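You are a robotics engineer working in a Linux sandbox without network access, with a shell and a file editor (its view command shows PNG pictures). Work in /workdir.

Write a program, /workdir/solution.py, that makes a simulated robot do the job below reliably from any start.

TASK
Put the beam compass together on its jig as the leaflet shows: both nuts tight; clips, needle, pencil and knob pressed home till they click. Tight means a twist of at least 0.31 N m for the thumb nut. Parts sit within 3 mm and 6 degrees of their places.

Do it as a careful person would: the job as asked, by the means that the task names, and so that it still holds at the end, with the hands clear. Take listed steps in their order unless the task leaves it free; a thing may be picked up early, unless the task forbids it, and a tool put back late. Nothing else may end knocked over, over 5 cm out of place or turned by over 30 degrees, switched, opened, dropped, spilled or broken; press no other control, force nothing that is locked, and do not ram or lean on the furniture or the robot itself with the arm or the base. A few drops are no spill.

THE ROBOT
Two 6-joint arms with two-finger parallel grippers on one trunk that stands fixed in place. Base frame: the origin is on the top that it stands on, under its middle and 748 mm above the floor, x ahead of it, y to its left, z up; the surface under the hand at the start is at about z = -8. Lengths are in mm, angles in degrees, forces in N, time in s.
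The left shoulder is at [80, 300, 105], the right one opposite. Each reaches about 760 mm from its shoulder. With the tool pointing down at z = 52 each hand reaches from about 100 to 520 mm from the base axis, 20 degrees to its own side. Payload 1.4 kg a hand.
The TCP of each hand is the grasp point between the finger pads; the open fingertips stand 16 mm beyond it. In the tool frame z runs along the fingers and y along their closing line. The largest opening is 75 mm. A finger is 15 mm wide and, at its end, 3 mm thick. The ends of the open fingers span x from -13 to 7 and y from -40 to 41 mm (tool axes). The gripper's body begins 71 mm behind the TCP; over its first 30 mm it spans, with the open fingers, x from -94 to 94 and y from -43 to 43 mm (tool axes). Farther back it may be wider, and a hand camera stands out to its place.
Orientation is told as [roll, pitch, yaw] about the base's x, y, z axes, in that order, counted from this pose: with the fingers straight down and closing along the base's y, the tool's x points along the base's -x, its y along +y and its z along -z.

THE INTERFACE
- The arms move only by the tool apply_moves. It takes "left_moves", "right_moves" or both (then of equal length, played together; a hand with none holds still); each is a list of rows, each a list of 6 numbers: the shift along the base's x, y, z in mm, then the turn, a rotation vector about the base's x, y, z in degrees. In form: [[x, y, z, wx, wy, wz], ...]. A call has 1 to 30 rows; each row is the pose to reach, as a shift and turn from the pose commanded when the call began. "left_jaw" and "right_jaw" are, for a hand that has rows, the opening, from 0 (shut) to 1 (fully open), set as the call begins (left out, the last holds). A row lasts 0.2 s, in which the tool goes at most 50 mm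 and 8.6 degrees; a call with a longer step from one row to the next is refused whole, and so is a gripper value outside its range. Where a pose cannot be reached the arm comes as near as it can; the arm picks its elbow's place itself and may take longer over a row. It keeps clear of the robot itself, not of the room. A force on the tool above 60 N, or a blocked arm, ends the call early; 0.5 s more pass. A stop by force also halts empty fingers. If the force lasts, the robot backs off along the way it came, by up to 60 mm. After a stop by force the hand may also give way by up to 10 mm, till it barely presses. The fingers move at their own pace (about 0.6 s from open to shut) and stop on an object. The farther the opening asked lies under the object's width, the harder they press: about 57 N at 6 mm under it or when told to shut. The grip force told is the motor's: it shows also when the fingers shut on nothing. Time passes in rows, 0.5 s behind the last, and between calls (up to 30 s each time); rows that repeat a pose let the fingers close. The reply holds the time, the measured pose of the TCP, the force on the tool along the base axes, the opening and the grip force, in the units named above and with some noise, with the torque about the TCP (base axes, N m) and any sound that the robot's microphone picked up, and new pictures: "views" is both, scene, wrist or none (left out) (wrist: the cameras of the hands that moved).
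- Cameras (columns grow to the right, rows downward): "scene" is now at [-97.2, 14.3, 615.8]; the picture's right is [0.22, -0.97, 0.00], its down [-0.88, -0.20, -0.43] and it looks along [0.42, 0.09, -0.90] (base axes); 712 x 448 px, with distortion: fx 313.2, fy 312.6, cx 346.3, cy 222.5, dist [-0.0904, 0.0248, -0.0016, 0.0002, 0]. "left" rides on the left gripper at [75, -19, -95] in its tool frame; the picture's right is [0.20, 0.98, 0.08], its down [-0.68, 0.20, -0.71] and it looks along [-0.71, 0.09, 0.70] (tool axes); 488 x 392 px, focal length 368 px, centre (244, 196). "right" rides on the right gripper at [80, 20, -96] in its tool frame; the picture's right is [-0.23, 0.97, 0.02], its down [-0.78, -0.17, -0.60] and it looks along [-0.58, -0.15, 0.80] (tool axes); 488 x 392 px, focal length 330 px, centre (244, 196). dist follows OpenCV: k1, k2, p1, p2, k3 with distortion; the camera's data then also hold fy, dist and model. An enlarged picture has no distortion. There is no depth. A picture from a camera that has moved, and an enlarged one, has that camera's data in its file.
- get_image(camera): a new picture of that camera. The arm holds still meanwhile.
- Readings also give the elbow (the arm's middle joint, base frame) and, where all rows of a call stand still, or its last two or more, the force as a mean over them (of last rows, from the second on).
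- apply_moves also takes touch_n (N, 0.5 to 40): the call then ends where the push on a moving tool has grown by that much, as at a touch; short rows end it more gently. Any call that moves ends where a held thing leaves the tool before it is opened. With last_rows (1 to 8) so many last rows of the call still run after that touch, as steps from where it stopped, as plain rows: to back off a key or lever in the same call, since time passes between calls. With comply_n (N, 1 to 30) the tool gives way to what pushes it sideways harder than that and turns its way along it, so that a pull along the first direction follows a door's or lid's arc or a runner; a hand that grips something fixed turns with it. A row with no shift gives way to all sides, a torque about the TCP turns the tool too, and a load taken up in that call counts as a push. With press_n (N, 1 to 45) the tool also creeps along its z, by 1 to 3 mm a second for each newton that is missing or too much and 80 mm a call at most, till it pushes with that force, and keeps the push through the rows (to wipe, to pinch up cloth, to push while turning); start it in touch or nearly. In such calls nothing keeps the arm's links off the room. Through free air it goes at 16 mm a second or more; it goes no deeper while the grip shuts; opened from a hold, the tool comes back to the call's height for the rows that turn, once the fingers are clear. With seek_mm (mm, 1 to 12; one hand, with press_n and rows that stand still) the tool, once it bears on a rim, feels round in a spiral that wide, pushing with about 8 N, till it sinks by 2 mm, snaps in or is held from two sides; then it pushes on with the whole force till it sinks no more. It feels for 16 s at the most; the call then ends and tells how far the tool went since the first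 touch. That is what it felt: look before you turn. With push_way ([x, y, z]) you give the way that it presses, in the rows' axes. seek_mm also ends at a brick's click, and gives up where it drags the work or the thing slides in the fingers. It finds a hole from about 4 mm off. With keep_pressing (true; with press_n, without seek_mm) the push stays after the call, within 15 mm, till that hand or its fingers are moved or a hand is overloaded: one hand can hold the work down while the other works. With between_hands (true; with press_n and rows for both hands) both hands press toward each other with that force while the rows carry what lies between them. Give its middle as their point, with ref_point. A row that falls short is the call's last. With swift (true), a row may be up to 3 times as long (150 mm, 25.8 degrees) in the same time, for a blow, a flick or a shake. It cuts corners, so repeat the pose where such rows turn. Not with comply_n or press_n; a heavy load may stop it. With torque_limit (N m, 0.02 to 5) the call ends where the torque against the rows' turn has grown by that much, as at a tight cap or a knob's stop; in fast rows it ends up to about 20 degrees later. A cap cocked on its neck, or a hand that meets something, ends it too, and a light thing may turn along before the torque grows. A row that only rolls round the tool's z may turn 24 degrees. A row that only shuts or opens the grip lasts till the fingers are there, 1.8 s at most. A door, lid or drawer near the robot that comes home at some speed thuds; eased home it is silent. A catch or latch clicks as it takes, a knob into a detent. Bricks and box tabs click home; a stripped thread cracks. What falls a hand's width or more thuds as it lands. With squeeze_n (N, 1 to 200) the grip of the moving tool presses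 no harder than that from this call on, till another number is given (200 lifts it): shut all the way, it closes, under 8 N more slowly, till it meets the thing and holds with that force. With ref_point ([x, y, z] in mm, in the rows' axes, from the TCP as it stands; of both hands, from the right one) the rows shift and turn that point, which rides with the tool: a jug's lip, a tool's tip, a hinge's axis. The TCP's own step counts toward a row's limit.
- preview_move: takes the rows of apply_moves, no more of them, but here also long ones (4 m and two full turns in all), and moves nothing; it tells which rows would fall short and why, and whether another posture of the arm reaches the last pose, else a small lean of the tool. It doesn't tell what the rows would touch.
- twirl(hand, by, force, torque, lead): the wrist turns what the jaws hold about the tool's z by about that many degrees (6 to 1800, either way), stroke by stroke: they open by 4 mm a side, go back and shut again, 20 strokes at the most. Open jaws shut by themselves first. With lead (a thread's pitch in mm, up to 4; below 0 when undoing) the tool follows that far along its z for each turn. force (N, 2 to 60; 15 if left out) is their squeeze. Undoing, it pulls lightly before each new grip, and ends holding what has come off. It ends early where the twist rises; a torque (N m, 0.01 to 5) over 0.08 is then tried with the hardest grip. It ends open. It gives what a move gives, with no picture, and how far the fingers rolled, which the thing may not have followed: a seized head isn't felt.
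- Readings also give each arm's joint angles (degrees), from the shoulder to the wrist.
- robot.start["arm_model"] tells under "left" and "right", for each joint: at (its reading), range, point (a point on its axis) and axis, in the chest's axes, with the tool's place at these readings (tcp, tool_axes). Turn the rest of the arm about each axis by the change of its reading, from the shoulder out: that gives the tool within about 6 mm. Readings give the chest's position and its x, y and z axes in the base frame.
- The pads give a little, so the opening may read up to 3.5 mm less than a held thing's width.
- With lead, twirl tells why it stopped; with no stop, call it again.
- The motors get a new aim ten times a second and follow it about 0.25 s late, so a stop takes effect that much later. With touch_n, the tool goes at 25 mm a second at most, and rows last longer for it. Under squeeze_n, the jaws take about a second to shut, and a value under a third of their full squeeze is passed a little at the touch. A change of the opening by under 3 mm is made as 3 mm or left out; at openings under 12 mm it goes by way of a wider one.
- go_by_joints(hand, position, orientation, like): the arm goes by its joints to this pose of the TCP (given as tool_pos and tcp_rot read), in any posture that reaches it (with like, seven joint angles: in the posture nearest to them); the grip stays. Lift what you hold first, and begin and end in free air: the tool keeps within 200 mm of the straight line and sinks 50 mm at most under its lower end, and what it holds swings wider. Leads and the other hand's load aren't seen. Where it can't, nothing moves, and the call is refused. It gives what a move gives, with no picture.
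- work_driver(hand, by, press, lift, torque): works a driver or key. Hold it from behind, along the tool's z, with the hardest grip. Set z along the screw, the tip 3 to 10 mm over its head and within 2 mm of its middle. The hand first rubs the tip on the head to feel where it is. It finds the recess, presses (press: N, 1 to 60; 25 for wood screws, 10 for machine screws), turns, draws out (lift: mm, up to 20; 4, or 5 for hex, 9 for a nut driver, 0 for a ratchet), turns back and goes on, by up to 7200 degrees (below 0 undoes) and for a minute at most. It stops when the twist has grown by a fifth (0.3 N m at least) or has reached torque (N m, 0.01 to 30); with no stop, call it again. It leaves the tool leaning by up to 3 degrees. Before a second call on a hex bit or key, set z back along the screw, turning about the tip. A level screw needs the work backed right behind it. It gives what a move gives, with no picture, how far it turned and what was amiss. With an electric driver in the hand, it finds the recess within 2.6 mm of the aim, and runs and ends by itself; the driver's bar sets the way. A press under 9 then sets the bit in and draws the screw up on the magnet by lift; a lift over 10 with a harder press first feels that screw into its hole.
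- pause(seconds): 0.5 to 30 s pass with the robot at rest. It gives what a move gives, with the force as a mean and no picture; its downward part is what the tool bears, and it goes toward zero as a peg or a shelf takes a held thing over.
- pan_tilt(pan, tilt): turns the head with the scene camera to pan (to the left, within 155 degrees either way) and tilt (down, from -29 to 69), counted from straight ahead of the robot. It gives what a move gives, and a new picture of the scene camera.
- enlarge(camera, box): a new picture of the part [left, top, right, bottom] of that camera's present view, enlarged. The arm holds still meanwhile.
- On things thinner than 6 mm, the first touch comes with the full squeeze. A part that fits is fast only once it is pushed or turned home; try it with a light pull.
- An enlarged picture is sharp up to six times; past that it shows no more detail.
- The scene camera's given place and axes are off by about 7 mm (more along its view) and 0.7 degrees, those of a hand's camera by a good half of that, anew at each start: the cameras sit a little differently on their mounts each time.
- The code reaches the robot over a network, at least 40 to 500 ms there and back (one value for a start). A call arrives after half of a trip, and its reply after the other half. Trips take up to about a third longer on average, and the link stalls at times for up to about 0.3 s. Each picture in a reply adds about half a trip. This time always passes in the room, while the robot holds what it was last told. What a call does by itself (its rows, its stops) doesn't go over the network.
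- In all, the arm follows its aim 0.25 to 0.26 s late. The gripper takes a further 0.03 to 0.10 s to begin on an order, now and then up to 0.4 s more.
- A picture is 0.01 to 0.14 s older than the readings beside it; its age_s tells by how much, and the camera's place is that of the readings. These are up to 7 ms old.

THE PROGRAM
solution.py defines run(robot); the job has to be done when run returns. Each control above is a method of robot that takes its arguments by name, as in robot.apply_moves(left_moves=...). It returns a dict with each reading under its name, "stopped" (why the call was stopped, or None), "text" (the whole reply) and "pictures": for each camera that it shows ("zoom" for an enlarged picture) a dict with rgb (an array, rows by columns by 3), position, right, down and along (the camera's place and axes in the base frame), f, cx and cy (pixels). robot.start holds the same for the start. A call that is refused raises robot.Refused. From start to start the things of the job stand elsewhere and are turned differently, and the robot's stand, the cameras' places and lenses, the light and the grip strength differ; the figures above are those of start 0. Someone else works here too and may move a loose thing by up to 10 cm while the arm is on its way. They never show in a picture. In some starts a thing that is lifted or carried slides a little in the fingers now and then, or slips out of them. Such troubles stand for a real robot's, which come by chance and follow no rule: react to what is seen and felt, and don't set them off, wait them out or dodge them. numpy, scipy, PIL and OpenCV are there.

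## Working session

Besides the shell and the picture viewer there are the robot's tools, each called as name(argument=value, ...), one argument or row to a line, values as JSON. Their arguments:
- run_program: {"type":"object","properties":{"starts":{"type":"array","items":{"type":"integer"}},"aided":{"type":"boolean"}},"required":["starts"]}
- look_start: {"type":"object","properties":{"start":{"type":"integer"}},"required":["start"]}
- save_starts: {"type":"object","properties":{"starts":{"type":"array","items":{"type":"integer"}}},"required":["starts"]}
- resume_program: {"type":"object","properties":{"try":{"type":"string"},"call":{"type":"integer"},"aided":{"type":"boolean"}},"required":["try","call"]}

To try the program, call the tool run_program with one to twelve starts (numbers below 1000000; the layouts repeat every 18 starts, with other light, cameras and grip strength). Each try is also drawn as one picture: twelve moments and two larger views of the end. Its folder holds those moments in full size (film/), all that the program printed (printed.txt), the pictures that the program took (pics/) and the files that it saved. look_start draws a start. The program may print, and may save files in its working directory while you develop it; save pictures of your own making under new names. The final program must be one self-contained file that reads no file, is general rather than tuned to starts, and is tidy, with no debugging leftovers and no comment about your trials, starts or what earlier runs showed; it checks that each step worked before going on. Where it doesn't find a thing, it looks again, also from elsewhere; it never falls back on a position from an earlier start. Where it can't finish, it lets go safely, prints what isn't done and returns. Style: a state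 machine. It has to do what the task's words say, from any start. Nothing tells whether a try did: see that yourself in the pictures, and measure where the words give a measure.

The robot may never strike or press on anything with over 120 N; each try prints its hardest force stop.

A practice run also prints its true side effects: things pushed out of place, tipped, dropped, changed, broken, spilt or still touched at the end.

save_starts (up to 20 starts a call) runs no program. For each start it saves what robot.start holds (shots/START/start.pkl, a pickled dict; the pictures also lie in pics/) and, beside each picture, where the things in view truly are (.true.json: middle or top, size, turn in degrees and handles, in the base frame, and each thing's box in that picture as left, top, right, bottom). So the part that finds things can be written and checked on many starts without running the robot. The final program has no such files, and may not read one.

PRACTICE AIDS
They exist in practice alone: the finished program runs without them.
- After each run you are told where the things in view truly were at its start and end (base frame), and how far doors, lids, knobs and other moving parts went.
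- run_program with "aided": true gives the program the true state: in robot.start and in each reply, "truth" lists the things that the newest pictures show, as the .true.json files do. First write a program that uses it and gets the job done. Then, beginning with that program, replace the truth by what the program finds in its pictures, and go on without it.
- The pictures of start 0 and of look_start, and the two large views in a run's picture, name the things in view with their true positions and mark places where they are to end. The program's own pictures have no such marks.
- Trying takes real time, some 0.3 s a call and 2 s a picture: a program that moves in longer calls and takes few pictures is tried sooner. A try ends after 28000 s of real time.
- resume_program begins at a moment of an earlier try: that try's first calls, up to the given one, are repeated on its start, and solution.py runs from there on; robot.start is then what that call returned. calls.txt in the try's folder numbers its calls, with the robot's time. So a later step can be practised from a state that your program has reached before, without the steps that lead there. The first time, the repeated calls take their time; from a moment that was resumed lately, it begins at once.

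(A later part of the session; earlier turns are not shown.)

```bash
cd /workdir && cat src/g_arms.py
```

```text
# --------------------------------------------------------------------------- moving

JOINT_SIGNS = {"left": np.array([-1, 1, 1, 1, 1, 1]), "right": np.array([1, 1, 1, 1, -1, -1])}
JOINT_ZEROS = np.array([0, -0.12, 90, 90, 90, 0])
FRICTION_LAG = np.array([0.48, 0.35, 0.35, 0.7, 0.6, 0.65])
LAG_PER_LOAD = np.array([0, 0.122, 0.122, 0.2, 1.05, 0])
SLOWNESS = np.array([0, 0, 0, 0.6, 0.7, 0.7])
SHORT_PULSE_GAIN = np.array([0.3, 0.35, 0.5, 0.3, 0.25, 0.35])
LONG_PULSE_GAIN = np.array([0.8, 1, 1, 0.85, 0.72, 0.8])
STIFFNESS = np.array([1.35, 1.35, 1.35, 0.15, 0.15, 0.15])
PARKED = {"left": np.array([15.0, -15, -20, -12, 0, 0]), "right": np.array([-15.0, -15, -20, -12, 0, 0])}
MOST_ROWS = 30
MOST_WINDUP = 24.5  # degrees; a joint that trails its command by much more counts as blocked


class Trouble(Exception):
    """A step cannot go on as planned."""


class Stopped(Trouble):
    """The robot ended a move early."""


class Missing(Trouble):
    """A thing is not where it was believed to be."""

    def __init__(self, thing):
        super().__init__(thing)
        self.thing = thing

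    def __str__(self):
        return f"the {self.thing.name} is not where it should be"


class Unreachable(Missing):
    """A thing cannot be moved on from where it is believed to be."""

    def __str__(self):
        return f"no hand can bring the {self.thing.name} to its place"


class Link:
    """The robot's controls and its latest readings."""

    def __init__(self, robot):
        self.robot, self.reading, self.clicked = robot, robot.start, False

    def call(self, name, **arguments):
        try:
            reply = getattr(self.robot, name)(**arguments)
        except self.robot.Refused as refusal:
            raise Trouble(f"{name} was refused: {refusal}") from refusal
        if "left_tool_pos" in reply:
            self.reading = reply
        self.clicked |= bool(re.search("heard.*(snap|click)", reply["text"]))
        return reply

    def tool(self, hand):
        roll, pitch, yaw = self.reading[f"{hand}_tcp_rot"]
        axes = rotation(Z * yaw) @ rotation(Y * pitch) @ rotation(X * roll) @ FINGERS_DOWN
        return frame(self.reading[f"{hand}_tool_pos"], axes)

    def joints(self, hand):
        """The joint readings, made finer by the reading of the tool's place."""
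        joints = (np.delete(self.reading[f"{hand}_joint angles"], 2) - JOINT_ZEROS) * JOINT_SIGNS[hand]
        frames = link_frames(hand, joints)
        slopes, miss = joint_slopes(frames, frames[6, :3, 3])[:3], (self.tool(hand) - frames[6])[:3, 3]
        return joints + slopes.T @ np.linalg.solve(slopes @ slopes.T + 9 * np.eye(3), miss)

    def opening(self, hand):
        return self.reading[f"{hand}_opening"]

    def force(self, hand):
        return np.array(self.reading[f"{hand}_wrist_force"])

    def moment(self, hand):
        return np.array(self.reading[f"{hand}_moment"])


def finger_probes():
    """Balls (x, y, z, radius) over the finger on the side of +y, with the jaws shut."""
    sections = np.array([(*xs, *ys, z) for xs, ys, z in FINGER_SECTIONS])
    balls = []
    for z in (15.8, 13, 9, 4, -2, -9, -17, -26, -36, -47, -59, -70):
        x0, x1, y0, y1 = (np.interp(z, sections[:, 4], column) for column in sections.T[:4])
        xs = np.linspace(x0, x1, 2 + int((x1 - x0) / (6 - z / 10)))
        balls += [(x, y, z, (16 - z) / 20) for x in xs for y in (y0, y1)]
    return np.array(balls)


class Room:
    """Tells how far an arm and its load keep from everything else."""

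    FINGER = finger_probes()
    GRIPPER = [(x, y, -88, 22) for x in (-79, -53, -27, -1) for y in (-28, 0, 28)] + [(-44, 0, -130, 42)]
    GRIPPER += [(-89, y, z, 10) for y in (-39, 0, 39) for z in (-75, -95, -115)]

    def __init__(self, belief, eyes, jig):
        self.belief, self.eyes, self.jig = belief, eyes, jig
        self.fixtures = [(MAST, frame(), 1)] + [(PEDESTAL, frame(foot), 1) for foot in ARM_FOOT.values()]

    def table(self):
        return self.belief.pose(self.jig) if self.jig.located else frame()

    def obstacles(self, hand, ignored=(), with_arm=True):
        things = [(shape, self.belief.pose(thing), self.belief.size(thing))
                  for thing in self.belief.located() if (hand is None or thing.carrier != hand) and thing not in ignored
                  for shape in (thing.kind.shape, thing.kind.fittings) if shape]
        other_arm = [(shape, pose, 1) for other in HANDS if other != hand for shape, pose in self.eyes.body(other)]
        return things + self.fixtures + (other_arm if with_arm else [])

    def hand_probes(self, hand, opening):
        camera = carry(self.eyes.mount[hand], -14 * Z)
        bracket = [(*(camera * (share, share, 1)), radius) for share, radius in ((0.3, 20), (0.6, 22), (1, 30))]
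        finger = self.FINGER + np.multiply.outer(opening, [(0, 0.5, 0, 0)])
        body = np.zeros(finger.shape[:-2] + (1, 1)) + (self.GRIPPER + bracket)
        return np.concatenate([finger, finger * (1, -1, 1, 1), body], axis=-2)

    def load_probes(self, thing, pose):
        points = carry(pose, thinned(thing.kind.shape.points, 120) * self.belief.scale)
        return np.c_[points, np.zeros(len(points))]

    def distances(self, points, obstacles, reach):
        """Distance of each point from the table and the obstacles; exact up to its reach."""
        nearest, reach = carry(inverse(self.table()), points)[:, 2], np.float32(reach)
        low, high = points.min(axis=0), points.max(axis=0)
        for shape, pose, size in obstacles:
            middle = carry(pose, shape.middle * size)
            if length(middle - np.clip(middle, low, high)) < shape.radius * size + reach.max():
                local = np.float32(carry(inverse(pose), points) / size)
                outside = np.maximum.reduce([*(np.abs(local - shape.middle) - (shape.high - shape.low) / 2).T])
                near = np.flatnonzero(outside * size < reach)
                for solid in shape.solids if len(near) else ():
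                    nearest[near] = np.minimum(nearest[near], solid.distance(local[near]) * size)
        return nearest

    def gaps(self, hand, joints, probes, obstacles, widest):
        """The narrowest gap at each row of joint angles; exact up to the widest that matters."""
        frames, points, radii = self.belief.frames(hand, np.atleast_2d(joints)), [], []
        for link, balls in {6: probes, **ARM_PROBES}.items():
            points.append(balls[..., :3] @ frames[:, link, :3, :3].transpose(0, 2, 1) + frames[:, link, None, :3, 3])
            radii.append(np.broadcast_to(balls[..., 3], points[-1].shape[:2]))
        points, radii = np.hstack(points).reshape(-1, 3), np.hstack(radii).ravel()
        return (self.distances(points, obstacles, radii + widest) - radii).reshape(len(frames), -1).min(axis=1)

    def sight(self, hand, joints, points, obstacles):
        """How far, up to 15 mm, the camera's line of sight to a point keeps clear at each row of joint angles."""
        cameras = (self.belief.frames(hand, np.atleast_2d(joints))[:, 6] @ self.eyes.mount[hand])[:, :3, 3]
        lines = np.linspace(points, cameras, 24)[5:]
        return np.minimum(self.distances(lines.reshape(-1, 3), obstacles, 15).reshape(len(lines), -1).min(axis=0), 15)


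class Arm:
    """Moves one arm to true poses, leading each joint by the lag that its friction causes."""

    def __init__(self, hand, link, belief, room):
        self.hand, self.link, self.belief, self.room = hand, link, belief, room
        self.told, self.ways = link.tool(hand), np.zeros(6)
        self.lags = {way: FRICTION_LAG.copy() for way in (-1, 1)}
        belief.read_joints(hand, link.joints(hand))

    @property
    def joints(self):
        return self.belief.links[self.hand]

    @property
    def motors(self):
        return self.belief.joints[self.hand]

    @property
    def pose(self):
        return self.belief.pose(self.hand)

    @property
    def opening(self):
        return self.link.opening(self.hand)

    def held(self):
        return [thing for thing in self.belief.located() if thing.carrier == self.hand]

    def call(self, name, **arguments):
        reply = self.link.call(name, **arguments)
        self.belief.read_joints(self.hand, self.link.joints(self.hand))
        return reply

    def relax(self):
        """Tells the arm to stay where it is, which ends every push and makes its commanded pose known."""
        reading, told = self.link.reading, self.link.tool(self.hand)
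        try:
            self.call("go_by_joints", hand=self.hand, position=reading[f"{self.hand}_tool_pos"],
                      orientation=reading[f"{self.hand}_tcp_rot"], like=reading[f"{self.hand}_joint angles"])
        except Trouble:
            if length(self.link.force(self.hand)) > 12:
                return
        self.told = told

    def rows(self, poses):
        """Poses as rows that count from the commanded pose, their turns running on beyond half a circle."""
        rows = [np.zeros(6)]
        for pose in poses:
            row = step_between(self.told, pose)
            beyond = row - np.r_[0, 0, 0, 360 * unit(row[3:])]
            rows.append(min(row, beyond, key=lambda each: length(each - rows[-1])))
        return {f"{self.hand}_moves": np.array(rows[1:]).tolist()}

    def play(self, commands, opening=None, **options):
        """Commands these joint angles, one row each."""
        if opening is not None:
            options[f"{self.hand}_jaw"] = float(np.clip(opening / WIDEST_OPENING, 0, 1))
        poses = tool_pose(self.hand, np.clip(commands, *JOINT_RANGE.T))
        for part in np.array_split(poses, math.ceil(len(poses) / MOST_ROWS)):
            steps = [step_between(*pair) for pair in zip([self.told, *part], part)]
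            swift = any(length(step[:3]) > 48 or length(step[3:]) > 8.2 for step in steps)
            reply = self.call("apply_moves", **self.rows(part), swift=swift, **options)
            self.told = part[-1]
            if reply["stopped"] or "short" in reply["text"]:
                self.relax()
                raise Stopped(f"the {self.hand} arm did not get there: {reply['stopped'] or 'out of reach'}")
        return reply

    def reaches(self, *tools):
        """Whether the robot itself finds up to three tool poses clear of its body and its other arm."""
        goals = np.clip(self.belief.joints_to_reach(self.hand, np.array(tools))[0], *JOINT_RANGE.T)
        poses = tool_pose(self.hand, np.vstack([np.linspace(self.motors, self.raised(goals[0], 80), 7), goals]))
        return not re.search(r"short: row [\d, ]*(8|9|10)", self.link.call("preview_move", **self.rows(poses))["text"])

    def lead(self, motors, share=1):
        """How far a command runs ahead of the motors to make up for this share of their friction, which grows with load."""
        loaded = LAG_PER_LOAD * joint_loads(self.hand, motors)
        return share * self.ways * (np.where(self.ways > 0, self.lags[1], self.lags[-1]) + np.abs(loaded)) - 0.28 * loaded

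    def resting(self, steps=0):
        """A command that leaves the motors at rest so far from where they are, at the end of their slack."""
        return self.motors + steps + self.lead(self.motors, 0.3)

    def set_jaw(self, opening, **options):
        self.play([self.resting()] * 3, opening, **options)

    def follow(self, waypoints, pace, opening=None, free=True, **options):
        """Goes through these joint angles at a pace in mm per row."""
        corners = np.vstack([self.joints, waypoints])
        fine = np.vstack([np.linspace(a, b, 9)[1:] for a, b in zip(corners, corners[1:])])
        fine = np.vstack([corners[:1], fine])
        poses = tool_pose(self.hand, fine)
        shifts, turns = np.linalg.norm([step_between(*pair).reshape(2, 3) for pair in zip(poses, poses[1:])], axis=2).T
        spans = np.maximum(shifts, 4.8 * np.maximum(turns, np.abs(np.diff(fine, axis=0)).max(axis=1)))
        way = np.r_[0, np.cumsum(spans + 1e-6)]
        shares = np.linspace(0, 1, math.ceil(1.2 * way[-1] / pace) + 1)[1:]
        shares -= 0.2 * np.sin(2 * np.pi * shares) / (2 * np.pi)
        path = np.array([np.interp(shares * way[-1], way, column) for column in fine.T]).T
        commands, reached, idle, dwell = [], self.joints, np.full(6, np.inf), 4 if pace > 12 else 2
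        for joints in [*path, *[path[-1]] * (dwell + 1)]:
            step = np.where(np.abs(joints - reached) > np.where(idle, 0.15, 0.03), joints - reached, 0)
            self.ways, reached, idle = np.where(step, np.sign(step), self.ways), reached + step, np.where(step, 0, idle + 1)
            motors = np.where(idle < np.inf, reached + self.ways * BACKLASH, self.motors)
            commands.append(motors + self.lead(motors, np.where(idle > dwell, 0.3, 1)) + np.clip(SLOWNESS * step, -1, 1))
        self.play(commands, opening, **options)
        if free:
            self.learn(0.6 * (idle <= dwell + 2) * (reached - self.joints) * self.ways)

    def slide(self, goal, pace=5, **options):
        """Moves the tool along a straight line."""
        count = 1 + int(length(step_between(self.pose, goal)) / 12)
        poses = np.array([blend(self.pose, goal, k / count) for k in range(1, count + 1)])
        joints = np.clip(self.belief.joints_to_reach(self.hand, poses)[0], *(JOINT_RANGE + (1, -1)).T)
        self.follow(joints, pace, **options)

    def circle(self, goal, radius):
        """Leads the command once round a pose, which pulls a caught tool gently to all sides."""
        poses = np.array([*(moved(goal, shift) for shift in circle(radius, 0, sides=10)), goal])
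        self.play(self.belief.joints_to_reach(self.hand, poses)[0])

    def raised(self, joints, height):
        """Joint angles with the wrist higher and nearer to the shoulder, the tool turned as little as may be."""
        pose = tool_pose(self.hand, joints)
        outward = (link_frames(self.hand, joints)[3, :3, 3] - ARM_FOOT[self.hand]) * (1, 1, 0)
        inward = np.clip((length(outward) - 280) / 200, 0, 1) * max(height - 50, 0)
        return np.clip(joints_for(self.hand, moved(pose, Z * height - unit(outward) * inward))[0],
                       *(JOINT_RANGE + (3, -3)).T)

    def gaps(self, joints, opening):
        """The narrowest gap, up to 30 mm, that the arm and its load have at each row of joint angles."""
        probes = [self.room.hand_probes(self.hand, max(self.opening, opening or 0))]
        probes = np.vstack(probes + [self.room.load_probes(thing, thing.pose) for thing in self.held()])
        return self.room.gaps(self.hand, joints, probes, self.room.obstacles(self.hand), 30)

    def travel(self, goal, opening=None):
        """Goes to joint angles through free air, drawing back and rising as far as is needed."""
        ends, routes = self.gaps([self.joints, goal], opening), []
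        back = np.clip(self.belief.joints_to_reach(self.hand, self.pose @ frame(-45 * Z))[0], *(JOINT_RANGE + (1, -1)).T)
        for first, height in itertools.product((self.joints, back), (0, 40, 80, 130, 190, 260)):
            corners = [self.joints, first, *(self.raised(end, height) for end in (first, goal) if height), goal]
            path = np.vstack([np.linspace(a, b, 3 + int(np.abs(b - a).max() / 3)) for a, b in zip(corners, corners[1:])])
            places = tool_pose(self.hand, path)[:, :3, 3]
            wanted = [gap - 1 + 0.3 * np.linalg.norm((places - end) * (1, 1, 0.1), axis=1)
                      for gap, end in zip(ends, places[[0, -1]])]
            gaps = self.gaps(path, opening)
            routes.append((max((np.minimum(np.minimum(*wanted), 25) - gaps).max(), 0), gaps.min(), corners[1:]))
            if routes[-1][0] == 0:
                break
        _, narrowest, corners = min(routes, key=lambda route: route[0])
        if narrowest < min(ends[0] - 2, max(ends[1] - 2, -2), 4):
            raise Trouble(f"the {self.hand} arm has no free way")
        self.follow(corners, 33, opening)

    def nudge(self, steps):
        """Turns the joints by small steps, with pulses just beyond their friction."""
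        before, moving, short = self.motors, steps != 0, np.abs(steps) < 0.3
        self.ways = np.where(moving, np.sign(steps), self.ways)
        gain, rest = np.where(short, SHORT_PULSE_GAIN, LONG_PULSE_GAIN), self.resting(steps)
        extra = np.minimum(np.abs(steps) * (1 / gain - 1), np.where(short, 1.2, 0.2))
        pulse = np.where(moving, before + steps + self.lead(before) + self.ways * extra, rest)
        self.play([pulse] + [np.where(short, rest, pulse)] * (0 if short.all() else 3) + [rest])
        self.learn(moving * (before + steps - self.motors) * self.ways * np.where(short, 1.2, 0.7))

    def learn(self, shortfall):
        for way, lags in self.lags.items():
            lags += (self.ways == way) * np.clip(shortfall, -0.5, 0.5)
            np.clip(lags, FRICTION_LAG - 0.4, FRICTION_LAG + 0.9, out=lags)

    def correct(self, miss, point, tolerance):
        """Takes away a small shift and turn of a point on the tool, sparing the joints that cannot step so finely."""
        slopes = joint_slopes(self.belief.frames(self.hand, self.joints), point)
        slopes, miss, choices = np.linalg.solve(tolerance, slopes), np.linalg.solve(tolerance, miss), []
        scatter = np.sum(slopes ** 2, axis=0) * np.array([0.12, 0.12, 0.14, 0.05, 0.05, 0.08]) ** 2
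        for used in list(itertools.product((0, 1), repeat=6))[1:]:
            steps = np.linalg.solve((slopes * used).T @ (slopes * used) + 0.02 * np.eye(6), (slopes * used).T @ miss)
            choices.append((np.sum((slopes @ steps - miss) ** 2) + scatter @ used, steps))
        steps = min(choices, key=lambda each: each[0])[1]
        if np.abs(steps).max() > 2.5:
            self.follow([self.joints + steps], 4)
        else:
            self.nudge(0.85 * steps)

    def lowering(self, point):
        """How a point on the tool moves, for each mm that it sinks, when the shoulder alone lowers it."""
        slopes = joint_slopes(self.belief.frames(self.hand, self.joints), point)[:, 1]
        return slopes / -slopes[2]

    def dip(self, point, depth, pace=2):
        """Lowers or lifts a point with the shoulder alone, so that the other joints keep their aim."""
        self.follow([self.joints + np.eye(6)[1] * length(self.lowering(point)[3:]) * depth], pace, free=depth < 0)

    def windup(self, joints):
        """How far beyond its place each joint is told to go, per newton with which the fingertips push each way."""
        frames = self.belief.frames(self.hand, joints)
        return np.degrees(joint_slopes(frames, carry(frames[6], 10 * Z))[:3]) / 1000 / STIFFNESS

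    def wound(self, joints, force):
        """The command that pushes with a force, which is slanted where the wrist cannot be wound up so far."""
        windup = self.windup(joints)
        wrist = force @ windup[:, 3:5]
        slant = np.linalg.lstsq(windup[:2, 3:5].T, np.clip(wrist, -MOST_WINDUP, MOST_WINDUP) - wrist, rcond=0.1)[0]
        return joints + np.clip((force + np.r_[np.clip(slant, -15, 15), 0]) @ windup, -MOST_WINDUP, MOST_WINDUP)

    def can_push(self, tool, standoff, force):
        """Whether the robot lets the tool come to a pose and push down there with this force."""
        wound, back = self.wound(self.belief.joints_to_reach(self.hand, tool)[0], -force * Z), tool @ frame(-Z * standoff)
        return self.reaches(moved(back, 45 * Z), back, self.belief.frames(self.hand, wound)[6])

    def push(self, joints, force):
        """Winds the joints up, or back, until the tool pushes with this force."""
        start, goal = joints_for(self.hand, self.told)[0], self.wound(joints, force)
        ramp = np.linspace(start, goal, 2 + int(np.abs(goal - start).max() / 2.5))
        self.play([*ramp[1:], goal, goal])
```

```bash
cd /workdir && cat src/h_planner.py src/i_assembly.py
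```

```text
# --------------------------------------------------------------------------- choosing a grasp

PITCHES = np.arange(-180, 180, 7.5)
SKEWS = list(itertools.product((0, -18, 18), (0, -15, 15, -30, 30, -42, 42), (0, 3.5)))
RELEASE_TILTS = (0, -8, 8, -15, 15)
STOPOVER_SPOTS = [(x, -44, 21.8) for x in (-120, 0, 120)] + [(x, 100, 0) for x in (-110, 0, 110)] + [(0, -125, 0)]
STOPOVER_COST = 6
KEPT_OFF_THE_FEET = (((-38, 0, -80), 137), ((80, 0, -120), 85))
PRESSING_SAG = 6
STRETCHED_ELBOW = -35
UNSURVEYED = Shape([box((150, 400), 300, (0, 60), "paper")], spacing=100)


@dataclass
class Move:
    """A hand takes a thing, with its tool at a pose that counts from the thing, and brings it to the target.

    There it does what the ending names, after which the thing has the pose of the place."""
    hand: str
    tool: np.ndarray
    width: float
    opening: float
    standoff: float
    cost: float
    target: np.ndarray = None
    place: np.ndarray = None
    ending: str = "insert"


@dataclass
class Options:
    """Tool poses, by variant and grip, for taking or giving a thing at one place, with the costs for each hand.

    splays: how much wider the thing is in each variant, where the jaws come at it askew."""
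    tools: np.ndarray
    costs: np.ndarray
    splays: np.ndarray
    leeway: np.ndarray
    spares: tuple = (20, 13, 8)
    neighbours: list = None
    openings: dict = field(default_factory=dict)

    def __post_init__(self):
        self.least = self.costs.min(axis=1)

    def charge(self, index, costs):
        self.costs[index] = costs
        self.least = self.costs.min(axis=1)


@lru_cache
def grips_of(kind, scale):
    """Tool poses in the thing's frame, with the width between the fingers and the way back that clears the thing."""
    tools, widths, standoffs = [], [], []
    for (point, axis, width, reach), side, pitch in itertools.product(kind.grips, (-1, 1), PITCHES):
        along = rotation(axis * pitch) @ (-Z if abs(axis[2]) < 0.5 else Y)
        position = np.array(point) * scale + along * (reach * scale - FINGERTIP - 2.5 * abs(math.sin(pitch * math.pi / 90)))
        tool = frame(position, np.c_[np.cross(side * axis, along), side * axis, along])
        inside = carry(inverse(tool), thinned(kind.shape.points, 200) * scale)
        standoff = FINGERTIP - inside[np.abs(inside[:, 0]) < 25, 2].min()
        if standoff < 55:
            tools, widths, standoffs = tools + [tool], widths + [width * scale], standoffs + [standoff + 6]
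    return np.array(tools), np.array(widths), np.array(standoffs)


def cheapest_route(taking, giving, toll):
    """The cost of up to three moves, and (role, hand, place, grip) of both ends of each; role 0 takes, 1 gives.

    Costs go by hand, place and grip. Place 0 is the start for taking and the goal for giving."""
    onward, levels = np.r_[0, np.full(giving.shape[1] - 1, np.inf)], []
    for _ in range(3):
        holding = giving + onward[:, None]
        lying = taking + holding.min(axis=1, keepdims=True)
        onward, levels = np.r_[0, lying.min(axis=(0, 2))[1:] + toll], [(lying, holding), *levels]
    total, place, route = lying[:, 0].min(), 0, []
    for lying, holding in levels:
        side, grip = np.unravel_index(lying[:, place].argmin(), lying[:, place].shape)
        route.append((0, side, place, grip))
        place = holding[side, :, grip].argmin()
        route.append((1, side, place, grip))
        if place == 0:
            break
    return total, route


class Planner:
    """Finds grasps on one thing that bring it to a goal, if need be by way of stopovers or of the other hand."""

    def __init__(self, room, thing, lift=0, shunned=()):
        self.room, self.belief, self.thing, self.lift, self.shunned = room, room.belief, thing, lift, shunned
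        self.pose, self.twins = self.belief.pose(thing), twins_of(thing.kind, self.belief.scale)
        self.grips, self.widths, self.standoffs = grips_of(thing.kind, round(self.belief.scale, 2))
        self.present = np.zeros(len(self.grips), bool)
        self.obstacles = room.obstacles(None, [thing], with_arm=False)
        for board in (each for each in self.belief.located() if each.kind.fittings):
            middle = self.belief.pose(board)[:3, 3]
            beyond = frame(middle, Z * math.copysign(90, middle[1] - room.table()[1, 3]))
            if UNSURVEYED.clearance(carry(inverse(beyond), room.eyes.corners(thing))).min() > 35:
                self.obstacles.append((UNSURVEYED, beyond, 1))

    def add_present_grip(self):
        grip = inverse(self.thing.pose)
        like = np.abs(self.twins[:, None] @ self.grips - grip)[..., :3].sum(axis=(2, 3)).min(axis=0).argmin()
        self.grips, self.present = np.vstack([self.grips, [grip]]), np.r_[self.present, True]
        self.widths, self.standoffs = (np.r_[each, each[like]] for each in (self.widths, self.standoffs))

    def strain(self, hand, tools, grips):
        """A cost of each tool pose, endless unless the arm also reaches it lifted and drawn back."""
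        poses = np.array([tools] * 3)
        poses[1, :, 2, 3] += self.lift
        poses[2, :, :3, 3] -= tools[:, :3, 2] * self.standoffs[grips, None]
        joints, margins = self.belief.joints_to_reach(hand, poses)
        margin = (margins - np.maximum(STRETCHED_ELBOW - joints[..., 2], 0) / 6).min(axis=0)
        lean = np.degrees(np.arccos(np.clip(-tools[:, 2, 2], -1, 1)))
        cost = np.minimum(lean / 25, 2) * lean / 25 + (np.maximum(14 - margin, 0) / 7) ** 2
        cost += (joints[0, :, 5] / 100) ** 2 + (joints[0, :, 4] / 45) ** 4
        cost += ((self.grips[grips] @ (0, 0, FINGERTIP, 1))[:, 0] / 25) ** 2 + 2 * self.grips[grips, 2, 1] ** 2
        cost += 12 * np.maximum(tools[:, 2] @ self.room.eyes.mount[hand][:, 2] + 0.35, 0)
        for foot, (point, radius) in itertools.product(ARM_FOOT.values(), KEPT_OFF_THE_FEET):
            room = np.linalg.norm((tools[:, :3] @ (*point, 1) - foot)[:, :2], axis=1) - radius
            cost += np.where(room > 0, (np.maximum(24 - room, 0) / 7) ** 2, np.inf)
        for failed_hand, failed in self.shunned:
            cost += (failed_hand == hand) * 8 * np.exp(-np.sum((joints[0] - failed) ** 2, axis=1) / 25 ** 2)
        return np.where(margin > 3 * ~self.present[grips], cost, np.inf)

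    def options(self, poses, extras=0, skews=SKEWS[:1], leeway=0.1, **limits):
        """The options where the thing has one of these poses. A skewed grip is turned and drawn back at the tips."""
        skewed = np.array([frame(Z * (13 - back), (lean, 0, roll)) @ frame(-Z * 13) for lean, roll, back in skews])
        tools = (poses[:, None] @ self.grips @ skewed[:, None, None]).reshape(-1, len(self.grips), 4, 4)
        extras = (np.square(skews) @ (0.008, 0.004, 0.14))[:, None] + extras + np.zeros(len(poses))
        upright = -tools[..., 2, 2] > np.where(tools[..., 2, 3] < 50, 0.55, -0.15)
        costs, (variants, grips) = np.full((2, *upright.shape), np.inf), np.nonzero(upright)
        for cost, hand in zip(costs, HANDS):
            cost[upright] = self.strain(hand, tools[upright], grips) + extras.flat[variants]
        splays = np.repeat([min(abs(roll) / 4, 7) for _, roll, _ in skews], len(poses))
        return Options(tools, costs, splays, np.maximum(leeway, 3.5 * self.present), **limits)

    def weigh_crowding(self, options, side):
        """Adds the nearness of other things to one hand's costs, with the best opening for each option.

        A wide leeway holds only for the end of the way in."""
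        hand, costs = HANDS[side], options.costs[side]
        index = np.nonzero(costs < max(32, costs.min() + 15))
        joints, widths = self.belief.joints_to_reach(hand, options.tools[index])[0], self.widths[index[1]]
        leeway, best, openings = options.leeway[index[1]], np.full(len(joints), np.inf), np.zeros(len(joints))

        def gaps_with(jaws, hopeful, back=0):
            gaps = np.full(len(joints), -100.0)
            for some in (hopeful[k:k + 200] for k in range(0, len(hopeful), 200)):
                probes = self.room.hand_probes(hand, jaws[some]) - (0, 0, back, 0)
                gaps[some] = self.room.gaps(hand, joints[some], probes, self.obstacles, 5)
            return gaps

        gaps = shut = gaps_with(widths, np.arange(len(joints)))
        for spare in options.spares[::-1]:
            jaws = widths + options.splays[index[0]] + spare
            gaps = np.minimum(gaps_with(jaws, np.flatnonzero(0.5 - gaps < leeway)), shut)
            cost = np.minimum((np.maximum(5 - gaps, 0) / 2.5) ** 2, 4) + (options.spares[0] - spare) / 10
            cost += np.where(0.5 - gaps < leeway, 8 * np.maximum(0.5 - gaps, 0) / leeway, np.inf)
            deep = np.flatnonzero((gaps < -1.5) & (cost < best))
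            cost[deep[gaps_with(jaws, deep, 15)[deep] < -1.5]] = np.inf
            best, openings = np.minimum(cost, best), np.where(cost < best, jaws, openings)
        if len(joints):
            best += 5 * (self.room.sight(hand, joints, options.tools[index][:, :3] @ (0, 0, 12, 1), self.obstacles) < 0)
        if options.neighbours and len(joints):
            gaps = self.room.gaps(hand, joints, self.room.hand_probes(hand, openings), options.neighbours, 28)
            best += (np.maximum(28 - gaps, 0) / 14) ** 3
        crowding, options.openings[side] = np.full(costs.shape, np.inf), np.zeros(costs.shape)
        crowding[index], options.openings[side][index] = best, openings
        options.charge(side, costs + crowding)

    def move(self, options, side, grip, *rest):
        variant = options.costs[side, :, grip].argmin()
        return Move(HANDS[side], inverse(self.pose) @ options.tools[variant, grip], self.widths[grip],
                    options.openings[side][variant, grip], self.standoffs[grip], *rest)

    def free_spots(self):
        """Poses in which the thing can stand on the jig's base or on the table by it, and whether that is the dark base."""
        kind, scale, jig = self.thing.kind, self.belief.scale, self.room.table()
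        for spot, turn in itertools.product(np.array(STOPOVER_SPOTS), kind.stands):
            for yaw in range(0, dict(kind.rests)[turn], 30):
                pose = jig @ kind.resting(turn, yaw, spot * scale, scale)
                points = carry(pose, thinned(kind.shape.points, 100) * scale)
                if self.room.distances(points + 9 * Z, self.obstacles, 9).min() > 8:
                    yield pose, spot[2] > 0

    def stopovers(self):
        """(pose, ending, options to take, options to give). A stubby thing rights itself when let go at a tilt."""
        kind, corners = self.thing.kind, self.thing.kind.shape.corners * self.belief.scale
        for pose, dark in self.free_spots():
            giving = taking = self.options(pose @ self.twins, dark * kind.stubby)
            if kind.stubby and pose[2, 2] > 0.9:
                poses = np.vstack([pose @ self.twins @ frame(turn=Y * tilt) for tilt in RELEASE_TILTS])
                poses[:, 2, 3] -= (corners @ poses[:, 2, :3].T).min(axis=0)
                giving = self.options(poses, np.repeat(np.abs(RELEASE_TILTS) / 8, len(self.twins)), spares=(11,))
            yield pose, "set_down", taking, giving

    def handovers(self):
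        """Stopovers in the air, where the hands lean away from each other. Only the beam has room for both."""
        for ahead, yaw, roll in itertools.product((300, 360) * (self.thing.kind is BEAM), (-20, 0, 20), (-45, 45)):
            pose = frame((ahead, 0, 190), Z * yaw) @ frame(turn=X * roll)
            giving, taking = self.options(pose @ self.twins), self.options(pose @ self.twins)
            for options, side in ((giving, int(roll < 0)), (taking, int(roll > 0))):
                options.charge(1 - side, np.inf)
                options.charge((side, options.tools[..., 1, 2] * (2 * side - 1) < 0.5), np.inf)
            yield pose, "hand_over", taking, giving

    def search(self, places, toll, reachable):
        """The first move of the cheapest route, or None. Crowding is weighed only where a route leads."""
        poses, endings, *roles = zip(*places)
        while True:
            total, route = cheapest_route(*(np.stack([each.least for each in role], axis=1) for role in roles), toll)
            if total == np.inf:
                return None
            ends = [(roles[role][place], side, grip) for role, side, place, grip in route]
            unweighed = [(options, side) for options, side, _ in ends if side not in options.openings]
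            if unweighed:
                self.weigh_crowding(*unweighed[0])
                continue
            for options, side, grip in ends[int(self.present[ends[0][2]]):2]:
                variant = options.costs[side, :, grip].argmin()
                if not reachable(HANDS[side], options.tools[variant, grip]):
                    options.charge((side, variant, grip), np.inf)
                    break
            else:
                move, place = self.move(*ends[0], total), route[1][2]
                move.target = options.tools[variant, grip] @ inverse(move.tool)
                move.place, move.ending = poses[place], endings[place]
                return move

    def first_move(self, goal, screwed, leeway, stops, reachable, giver=None):
        """How to begin bringing the thing to its goal, or None.

        The leeway allows for doubt about where it lies. A giver holds the thing out for the other hand."""
        holder = self.thing.carrier if self.thing.carrier in HANDS and not giver else None
        if holder:
            self.add_present_grip()

        def start(skews):
            options = self.options(self.pose @ self.twins, 0, skews, leeway=leeway)
            if holder:
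                options.charge(..., np.inf)
                options.charge((HANDS.index(holder), 0, -1), 0)
                options.openings = dict.fromkeys((0, 1), np.zeros(options.costs.shape[1:]))
            if giver:
                options.charge(HANDS.index(giver), np.inf)
                options.neighbours = [(shape, pose, 1) for shape, pose in self.room.eyes.body(giver)]
            return options

        end = self.options(goal @ self.twins, spares=(9,))
        if screwed:
            end.charge((..., np.abs(end.tools[..., 2, 0] + 0.19) > np.where(self.present, 0.33, 0.2)), np.inf)
            end.charge(..., end.costs + 10 * np.isinf(end.costs).mean(axis=1, keepdims=True) - 6)
        toll = STOPOVER_COST * (1 + stops)
        move = self.search([(goal, "insert", start(SKEWS[:1]), end)], toll, reachable)
        if move is None or move.cost > toll + 3:
            first = goal, "insert", start(SKEWS if self.thing.kind.stubby and not holder else SKEWS[:1]), end
            move = self.search([first, *self.stopovers(), *self.handovers()], toll, reachable)
        return move

    def pushing_grips(self, hand, neighbours=(), spares=(20, 13)):
        """Clearly different grips on the seated thing, the best for pushing down first, well off the neighbours."""
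        self.pose = moved(self.belief.pose(self.thing), -Z * PRESSING_SAG)
        options, side = self.options(self.pose @ self.twins, spares=spares, neighbours=neighbours), HANDS.index(hand)
        frames = link_frames(hand, self.belief.joints_to_reach(hand, options.tools)[0])
        levers = np.cross(joint_axes(frames), frames[..., 6:, :3, 3] - frames[..., :6, :3, 3])[..., 3:5, 2]
        options.charge(side, options.costs[side] + np.sum((levers / 85) ** 4, axis=-1))
        self.weigh_crowding(options, side)
        moves = []
        while len(moves) < 6 and options.least[side].min() < np.inf:
            moves.append(self.move(options, side, options.least[side].argmin(), options.least[side].min()))
            alike = np.sum(options.tools[..., :3, :3] * (self.pose @ moves[-1].tool)[:3, :3], axis=(2, 3)) > 2.88
            options.charge((side, alike), np.inf)
        if not moves:
            raise Trouble(f"the {hand} hand finds no grip on the {self.thing.name}")
        return moves


# --------------------------------------------------------------------------- the assembly

@dataclass
class Step:
    """A part goes down onto its seat on the base.

    depth: how far above the seat it first may touch. entry: how far it then sinks without force.
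    play: the misses along x and y, and about x, y and z, that still let it enter.
    """
    part: str
    base: str
    seat: tuple
    depth: float
    entry: float
    play: tuple
    fastening: str = "place"

    @property
    def presser(self):
        return HANDS[self.base == "pencil head" or self.seat[0] > 0]

    @property
    def rest(self):
        return self.depth - self.entry

    @property
    def lift(self):
        return max(self.depth + 9, 17)


HEADS = ("needle head", "pencil head")
STEPS = [
    Step("needle head", "jig", (-75, 0, 56.2), 7, 7, (0.3, 0.3, 2, 2, 0.8)),
    Step("pencil head", "jig", (75, 0, 56.2), 7, 7, (0.3, 0.3, 2, 2, 0.8)),
    Step("beam", "jig", (0, 0, 77.7), 33.5, 33.5, (1.5, 0.2, 2, 0.8, 0.12)),
    Step("pad 1", "needle head", (0, 0, 37.5), 17.5, 17.5, (0.5, 0.22, 2, 2, 1)),
    Step("pad 2", "pencil head", (0, 0, 37.5), 17.5, 17.5, (0.5, 0.22, 2, 2, 1)),
    Step("nut 1", "needle head", (0, 0, 45.2), 9.8, 2, (0.5, 0.5, 2, 2, 90), "screw"),
    Step("nut 2", "pencil head", (0, 0, 45.2), 9.8, 2, (0.5, 0.5, 2, 2, 90), "screw"),
    Step("clip 1", "beam", (-112, 0, 1.55), 10.2, 8, (0.35, 0.4, 2, 2, 1.2), "press"),
    Step("clip 2", "beam", (112, 0, 1.55), 10.2, 8, (0.35, 0.4, 2, 2, 1.2), "press"),
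    Step("needle", "needle head", (0, -30.1, -31.3), 52.8, 50, (0.8, 0.8, 1.5, 1.5, 90), "press"),
    Step("pencil", "pencil head", (0, -30.1, -31.3), 52.8, 50, (0.8, 0.8, 1.5, 1.5, 90), "press"),
    Step("knob", "needle", (0, 0, 96.7), 11.9, 9, (0.5, 0.5, 2, 2, 90), "press"),
]


class Assembly:
    """Knows where each part belongs, and looks how far it is from there."""

    def __init__(self, things, belief, eyes):
        self.things, self.belief, self.eyes, self.jig = things, belief, eyes, things["jig"]

    def precautions(self):
        """Steps that put the needle and the pencil into the board's holders, if they stand free on their points."""
        board, pins = self.things["beam board"], [self.things[name] for name in ("needle", "pencil")]
        tips = {pin.name: (inverse(self.belief.pose(board)) @ self.belief.pose(pin))[:2, 3] / self.belief.scale
                for pin in pins if board.located and pin.located and self.belief.pose(pin)[2, 2] > 0.95}
        pairs = min((sorted((length(tips[name] - seat[:2]), name, seat) for name, seat in zip(tips, seats))
                     for seats in itertools.permutations(HOLDER_SEATS)))
        return [Step(name, board.name, seat, 52, 52, (1, 1, 2, 2, 90), "stow") for apart, name, seat in pairs if apart > 6]

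    def seat(self, step):
        """Where the step's part belongs, by where its base is now."""
        belief, base, jig = self.belief, self.things[step.base], self.belief.pose(self.jig)
        mouth = nearest_twin(base.kind, belief.pose(base), jig, belief.scale)
        mouth = mouth @ frame((step.seat + Z * step.depth) * belief.scale)
        pose = moved(mouth, turn=turn_onto(mouth[:3, 2], jig[:3, 2])) @ frame(-Z * step.depth * belief.scale)
        if step.part == "beam":
            first, second = (carry(inverse(pose) @ belief.pose(self.things[name]), 50 * Z * belief.scale)
                             for name in HEADS)
            pose = pose @ frame(Y * (first + second) / 2, turn_onto(X, (second - first) * (1, 1, 0)))
        return pose

    def offset(self, step):
        """Shift and turn of the step's part from its seat, in the seat's axes."""
        part, seat = self.things[step.part], self.seat(step)
        pose = nearest_twin(part.kind, self.belief.pose(part), seat, self.belief.scale)
        return step_between(frame(), inverse(seat) @ pose)

    def height(self, step):
        return self.offset(step)[2]

    def entered(self, step):
        offset = self.offset(step)
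        return length(offset[:2]) < 3.5 and -5 < offset[2] < step.depth * self.belief.scale and length(offset[3:]) < 12

    def seated(self, step, slack=1):
        offset = self.offset(step) / slack
        return length(offset[:3]) < 2.5 and length(offset[3:]) < 5.5

    def tipped(self):
        """Looks whether the compass has tipped forward onto its points, which takes the nuts along."""
        shifts = []
        for step in (each for each in STEPS if each.fastening == "screw"):
            self.expect(step)
            self.belief.loosen(self.things[step.part], spread((0, 5, 1), (6, 0, 0)))
            self.watch(step, "scene")
            shifts.append(self.offset(step) @ (0, -1, 0, 1, 0, 0))
            self.expect(step)
        return np.mean(shifts) > 4.5

    def nose(self, step):
        """The middle of the part's underside."""
        return carry(self.seat(step), self.offset(step)[:3])

    def tool_for(self, step, height):
        """The tool pose that holds the step's part so high above its seat."""
        part, seat = self.things[step.part], self.seat(step) @ frame(Z * height)
        pose = nearest_twin(part.kind, self.belief.pose(part), seat, self.belief.scale)
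        return seat @ inverse(pose) @ self.belief.pose(part.carrier)

    def expect(self, step, height=0):
        """Supposes that the part sits so high above its seat."""
        part, pose = self.things[step.part], self.seat(step) @ frame(Z * height)
        doubt = spread((0.5, 0.5, 1), min(2, 60 / part.kind.shape.radius))
        self.belief.put(part, inverse(self.belief.pose(self.jig)) @ pose, doubt, self.jig)

    def unsettle(self):
        """Allows for what a touch does to the jig and the parts that sit loosely on it."""
        self.belief.loosen(self.jig, spread((0.2, 0.2, 0), (0, 0, 0.07)))
        for thing in self.belief.located():
            if thing.carrier is self.jig:
                self.belief.stir(thing, (0.25, 0.25, 0.05), min(0.7, 25 / thing.kind.shape.radius))

    def watch(self, step, *cameras):
        """Looks at the step's part together with what it goes onto. Tells of the part what Eyes.observe does."""
        part = self.things[step.part]
        points = np.vstack([self.eyes.corners(part), carry(self.seat(step), circle(20, step.depth - 15))])
        names = dict.fromkeys(["jig", *(HEADS if step.part == "beam" else ()), step.base, step.part])
        things = [self.things[name] for name in names]
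        verdicts = [self.eyes.look(camera, things, points, 12)[-1] for camera in cameras]
        return max((verdict for verdict in verdicts if verdict is not None), default=None)
```

```bash
cd /workdir && cat src/c_parts.py
```

```text
# --------------------------------------------------------------------------- the kit, in mm at its nominal size

UPRIGHT = (0, 0, 0)
HOLDER_SEATS = [(-47.3, -117.1, 12), (3.2, -117.1, 12)]


def with_mirror(axis, *solids):
    return [*solids, *(solid.mirrored(axis) for solid in solids)]


def slab(xs, ys, zs, paint):
    """A board with eased upper edges."""
    return Solid([rectangle(xs, ys, zs[0]), rectangle(xs, ys, zs[1] - 0.85),
                  rectangle(xs - 0.85, (ys[0] + 0.85, ys[1] - 0.85), zs[1])], paint, rounded=True)


def jig_shape():
    solids = [slab(149.8, (-69.7, 39.5), (6.2, 21.8), "walnut")]
    solids += with_mirror(X, Solid([rectangle((130.7, 143.1), 9.9, 21.8), rectangle((130.7, 143.1), 9.9, 84),
                                    rectangle((135, 143.1), 9.9, 88)], "pine"))
    for x, paint in ((-75, "blue"), (75, "orange")):
        rim = (56.2, 63.2)
        solids += [box((x - 17.9, x + 17.9), 17.9, (21.8, 56.2), "pine"),
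                   box((x - 17.9, x - 12.42), 12.42, rim, paint), box((x + 12.42, x + 17.9), 12.42, rim, paint),
                   *with_mirror(Y, box((x - 17.9, x + 17.9), (12.42, 17.9), rim, paint))]
    return Shape(solids, spacing=1.2)


def head_shape(paint):
    def prong_ring(radius, z):
        angles = np.linspace(math.asin(3.2 / radius), math.pi - math.asin(3.2 / radius), 9)
        return np.c_[radius * np.cos(angles), radius * np.sin(angles), np.full(9, z)]

    prong = Solid([prong_ring(8.9, 21.5), prong_ring(8.9, 52.8), prong_ring(7.85, 55)], paint)
    return Shape([box(12, 12, (0, 21.5), paint), *with_mirror(Y, prong), box(5.9, (-25, -12), (9.4, 21.5), paint),
                  turned([(8.92, 3.2), (8.92, 21.5)], paint, (0, -30.1))],
                 [(circle(4.7, 21.5, (0, -30.1)), Z)], spacing=1)


def beam_shape():
    return Shape([box(130, 3, (0, 11.75), "steel"), box(104.5, 3, (11.75, 16), "steel"),
                  *with_mirror(X, box((119.45, 130), 3, (11.75, 16), "steel"))], spacing=0.8, most_per_edge=160)


def pad_shape():
    return Shape([box(9.15, 2.93, (0, 7.26), "brass"), *with_mirror(X, box((9.15, 16), 7, (0, 7.26), "brass"))],
                 spacing=0.7)


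def nut_shape():
    return Shape([turned([(16, 0), (16, 14)], "black", sides=32)],
                 [(circle(9.33, 14, sides=32), Z), (circle(9.33, 0, sides=32), -Z)], spacing=0.8)


def clip_shape():
    leg = Solid([rectangle(7, (4.46, 8), 0), rectangle(7, (3.26, 8), 1.2), rectangle(7, (3.26, 8), 10.1)], "red")
    return Shape([box(6.6, 7.8, (10.1, 19.8), "red"), *with_mirror(Y, leg)], spacing=0.7)


def needle_shape():
    return Shape([turned([(0.2, 0), (3.5, 16), (3.5, 52.8)], "mirror"), turned([(6, 52.8), (6, 96.7)], "steel"),
                  turned([(3.5, 96.7), (3.5, 108.6)], "steel")], spacing=1)


def pencil_shape():
    return Shape([turned([(0.2, 0), (3.5, 18.8), (3.5, 52.8)], "purple"), turned([(6, 52.8), (6, 95.7)], "brass"),
                  turned([(3.5, 95.7), (3.5, 119)], "purple")], spacing=1)


def knob_shape():
    return Shape([turned([(9.1, 0), (9.1, 12.9)], "brown"),
                  turned([(8.8, 12.9), (12, 16.1), (12, 24.2), (10, 27.8), (0.5, 29.5)], "brown", rounded=True)],
                 [(circle(4.7, 0), -Z)], spacing=0.8)


@dataclass(eq=False)
class Kind:
    """What is known of a sort of thing.

    rests: (turn, span) for each way in which it can lie, the span being the yaw after which it looks the same.
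    grips: (point, closing axis, width, reach): the fingertips end so far beyond the point that they pinch.
        Those that close along z hold least well.
    twins: turns about its middle that leave it looking the same; a round thing also may spin about its z.
    stands: the turns in which it may be set down.
    crown: the piece that still shows when it stands in a holder.
    fittings: what stands on a board, drawn generously where its place varies.
    flat: its grips are on flat faces. stubby: it is about as long as wide, so that the jaws may close on it askew.
    """
    shape: Shape
    rests: list
    grips: list = field(default_factory=list)
    twins: list = field(default_factory=list)
    stands: tuple = (UPRIGHT,)
    crown: Shape = None
    fittings: Shape = None
    round: bool = False
    flat: bool = False
    stubby: bool = False
    scaled: bool = True

    def leanings(self):
        """The rests, and each of them propped up on one side."""
        tilt, rests = min(18, 450 / self.shape.radius), list(self.rests)
        for turn, span in self.rests:
            axes = {1: [X], 180: [X, Y], 360: [X, Y, -X, -Y]}[span] if self.grips else []
            rests += [(rotation_vector(rotation(axis * tilt) @ rotation(turn)), 360) for axis in axes]
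        return rests

    def resting(self, turn, yaw, spot, size):
        """The pose in which the thing, so turned, has its middle over the spot and its lowest point at that height."""
        axes = rotation(Z * yaw) @ rotation(turn)
        offset = axes @ self.shape.middle * (1, 1, 0) + Z * (self.shape.corners @ axes[2]).min()
        return frame(np.asarray(spot) - offset * size, axes)


def twins_of(kind, scale):
    middle = frame(kind.shape.middle * scale)
    turns = [frame(turn=Z * spin) @ frame(turn=turn)
             for turn in (UPRIGHT, *kind.twins) for spin in (range(0, 360, 15) if kind.round else (0,))]
    return np.array([middle @ turn @ inverse(middle) for turn in turns])


def nearest_twin(kind, pose, reference, scale):
    """Of the poses that look the same as this one, the one that is turned most like the reference."""
    middle, twins = frame(kind.shape.middle * scale), []
    for turn in (UPRIGHT, *kind.twins):
        twin = pose @ middle @ frame(turn=turn) @ inverse(middle)
        seen = twin[:3, :3].T @ reference[:3, :3]
        spin = math.degrees(math.atan2(seen[1, 0] - seen[0, 1], seen[0, 0] + seen[1, 1]))
        twins.append(twin @ frame(turn=Z * spin * kind.round))
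    return max(twins, key=lambda twin: np.sum(twin[:3, :3] * reference[:3, :3]))


def head_kind(paint):
    grips = [((0, 0, 42), rotation(Z * yaw) @ Y, 17.8, 12) for yaw in range(-60, 61, 15)]
    grips += [((0, 0, 42), X, 16.6, 12), ((0, 0, 15), X, 24, 6)]
    rests = [(UPRIGHT, 360), ((0, 90, 0), 360), ((0, -90, 0), 360), ((-92, 0, 0), 360), ((140, 0, 0), 360)]
    return Kind(head_shape(paint), rests, grips)


def pin_kind(shape):
    return Kind(shape, [(UPRIGHT, 1), ((90, 0, 0), 360)], [((0, 0, 80), Y, 12, 10)], stands=((90, 0, 0),),
                crown=Shape(shape.solids[1:], spacing=1), round=True)


def beam_board_kind():
    holders = [turned([(10.8, 8), (10.8, 64)], "pine", seat[:2]) for seat in HOLDER_SEATS]
    bores = [(circle(4.7, 64, seat[:2]), Z) for seat in HOLDER_SEATS]
    cradles = with_mirror(Y, box((36, 62), (75, 102), (8, 17), "pine"), box((36, 45), (75, 102), (17, 26), "pine"),
                          box((53, 62), (75, 102), (17, 26), "pine"))
    return Kind(Shape([slab(75, (-142.5, 142.5), (1, 8), "pine"), *holders], bores, spacing=1.5), [(UPRIGHT, 360)],
                fittings=Shape(holders + cradles, spacing=20))


def head_board_kind(across, along):
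    pad_rests = with_mirror(X, box((across / 2 - 11, across / 2 + 12), 11, (8, 16), "pine"))
    return Kind(Shape([slab(across, (-along, along), (1, 8), "pine")]), [(UPRIGHT, 180)],
                fittings=Shape(pad_rests, spacing=20))


JIG = Kind(jig_shape(), [(UPRIGHT, 360)])
BEAM_BOARD, HEAD_BOARD = beam_board_kind(), head_board_kind(75, 107)
LEAFLET = Kind(Shape([box(210, 148.5, (-3, 0), "paper")], spacing=5), [((60, 0, 0), 360)], scaled=False)
NEEDLE_HEAD, PENCIL_HEAD = head_kind("blue"), head_kind("orange")
BEAM = Kind(beam_shape(), [(UPRIGHT, 180), ((90, 0, 0), 360)],
            [((x, 0, 9), Y, 6, 6.5) for x in range(-54, 55, 18)]
            + [((x, 0, 8), Z, 16, 2) for x in (-80, -65, -35, 35, 65, 80)], [(0, 0, 180)], flat=True)
PAD = Kind(pad_shape(), [(UPRIGHT, 180), ((90, 0, 0), 180)], [((0, 0, 4.5), X, 32, 3.5)],
           [(0, 0, 180), (0, 180, 0), (180, 0, 0)], flat=True)
NUT = Kind(nut_shape(), [(UPRIGHT, 1), ((30, 0, 0), 360), ((90, 0, 0), 180)], [((0, 0, 8), Y, 32, 5.5)],
           [(180, 0, 0)], round=True)
CLIP = Kind(clip_shape(), [((0, 90, 0), 360), ((90, 0, 0), 360), (UPRIGHT, 180), ((180, 0, 0), 180)],
            [((0, 0, 13), Y, 16, 4), ((0, 0, 14), X, 14, 3), ((0, 0, 10), Z, 20, 5)], [(0, 0, 180)],
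            (UPRIGHT, (0, 90, 0)), flat=True, stubby=True)
NEEDLE, PENCIL = pin_kind(needle_shape()), pin_kind(pencil_shape())
KNOB = Kind(knob_shape(), [((84, 0, 0), 360), (UPRIGHT, 1), ((180, 0, 0), 1)], [((0, 0, 20), Y, 24, 7)],
            stands=(UPRIGHT, (84, 0, 0)), round=True, stubby=True)


# --------------------------------------------------------------------------- the robot's own body

FINGER_SECTIONS = (((-84, 6.3), (4.6, 28.6), -71), ((-54.75, 6.2), (2.57, 18.9), -39.5),
                   ((-29.5, 5.9), (0.61, 7.53), -11.55), ((-6.15, 5.84), (-0.2, 2.98), 14.5),
                   ((-4.6, 5), (0.5, 2.2), 15.8))
FINGERTIP, WIDEST_OPENING = 16.0, 75.0


def finger_solids(opening, side):
    rings = [(np.array(rectangle(*section)) + Y * opening / 2) * (1, side, 1) for section in FINGER_SECTIONS]
    return [Solid(pair, "black", rounded=True) for pair in zip(rings, rings[1:])]


FINGERS = {side: Shape(finger_solids(0, side), spacing=20) for side in (-1, 1)}
CAMERA_BODY = Shape([box(17, 17, (-30, -1), "black")], spacing=20)
ARM_BODY = {
    1: Shape([box(40, 40, (-30, 300), "paper")], spacing=50),
    2: Shape([box((-30, 275), 38, (15, 95), "paper")], spacing=50),
    3: Shape([box((-35, 70), 35, (-105, 30), "black"), box((70, 103), 28, (-100, -46), "black")], spacing=50),
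    6: Shape([box((-94, 14), 43, (-101, -71), "black"), turned([(33, -185), (33, -101)], "black", (-44, 0))],
             spacing=50),
}
ARM_PROBES = {2: np.array([(x, 0, 60, 48) for x in (60, 120, 180, 245)]),
              3: np.array([(20, 0, -65, 58), (82, 0, -72, 33)])}
MAST = Shape([turned([(55, -20), (55, 20)], "black", (20, 0)), box((-60, 48), 28, (0, 130), "black"),
              box((-220, 5), 28, (130, 700), "black")], spacing=100)
PEDESTAL = Shape([turned([(48, -125), (48, 43)], "black"), box(38, 102, (-125, -93), "black")], spacing=100)
```

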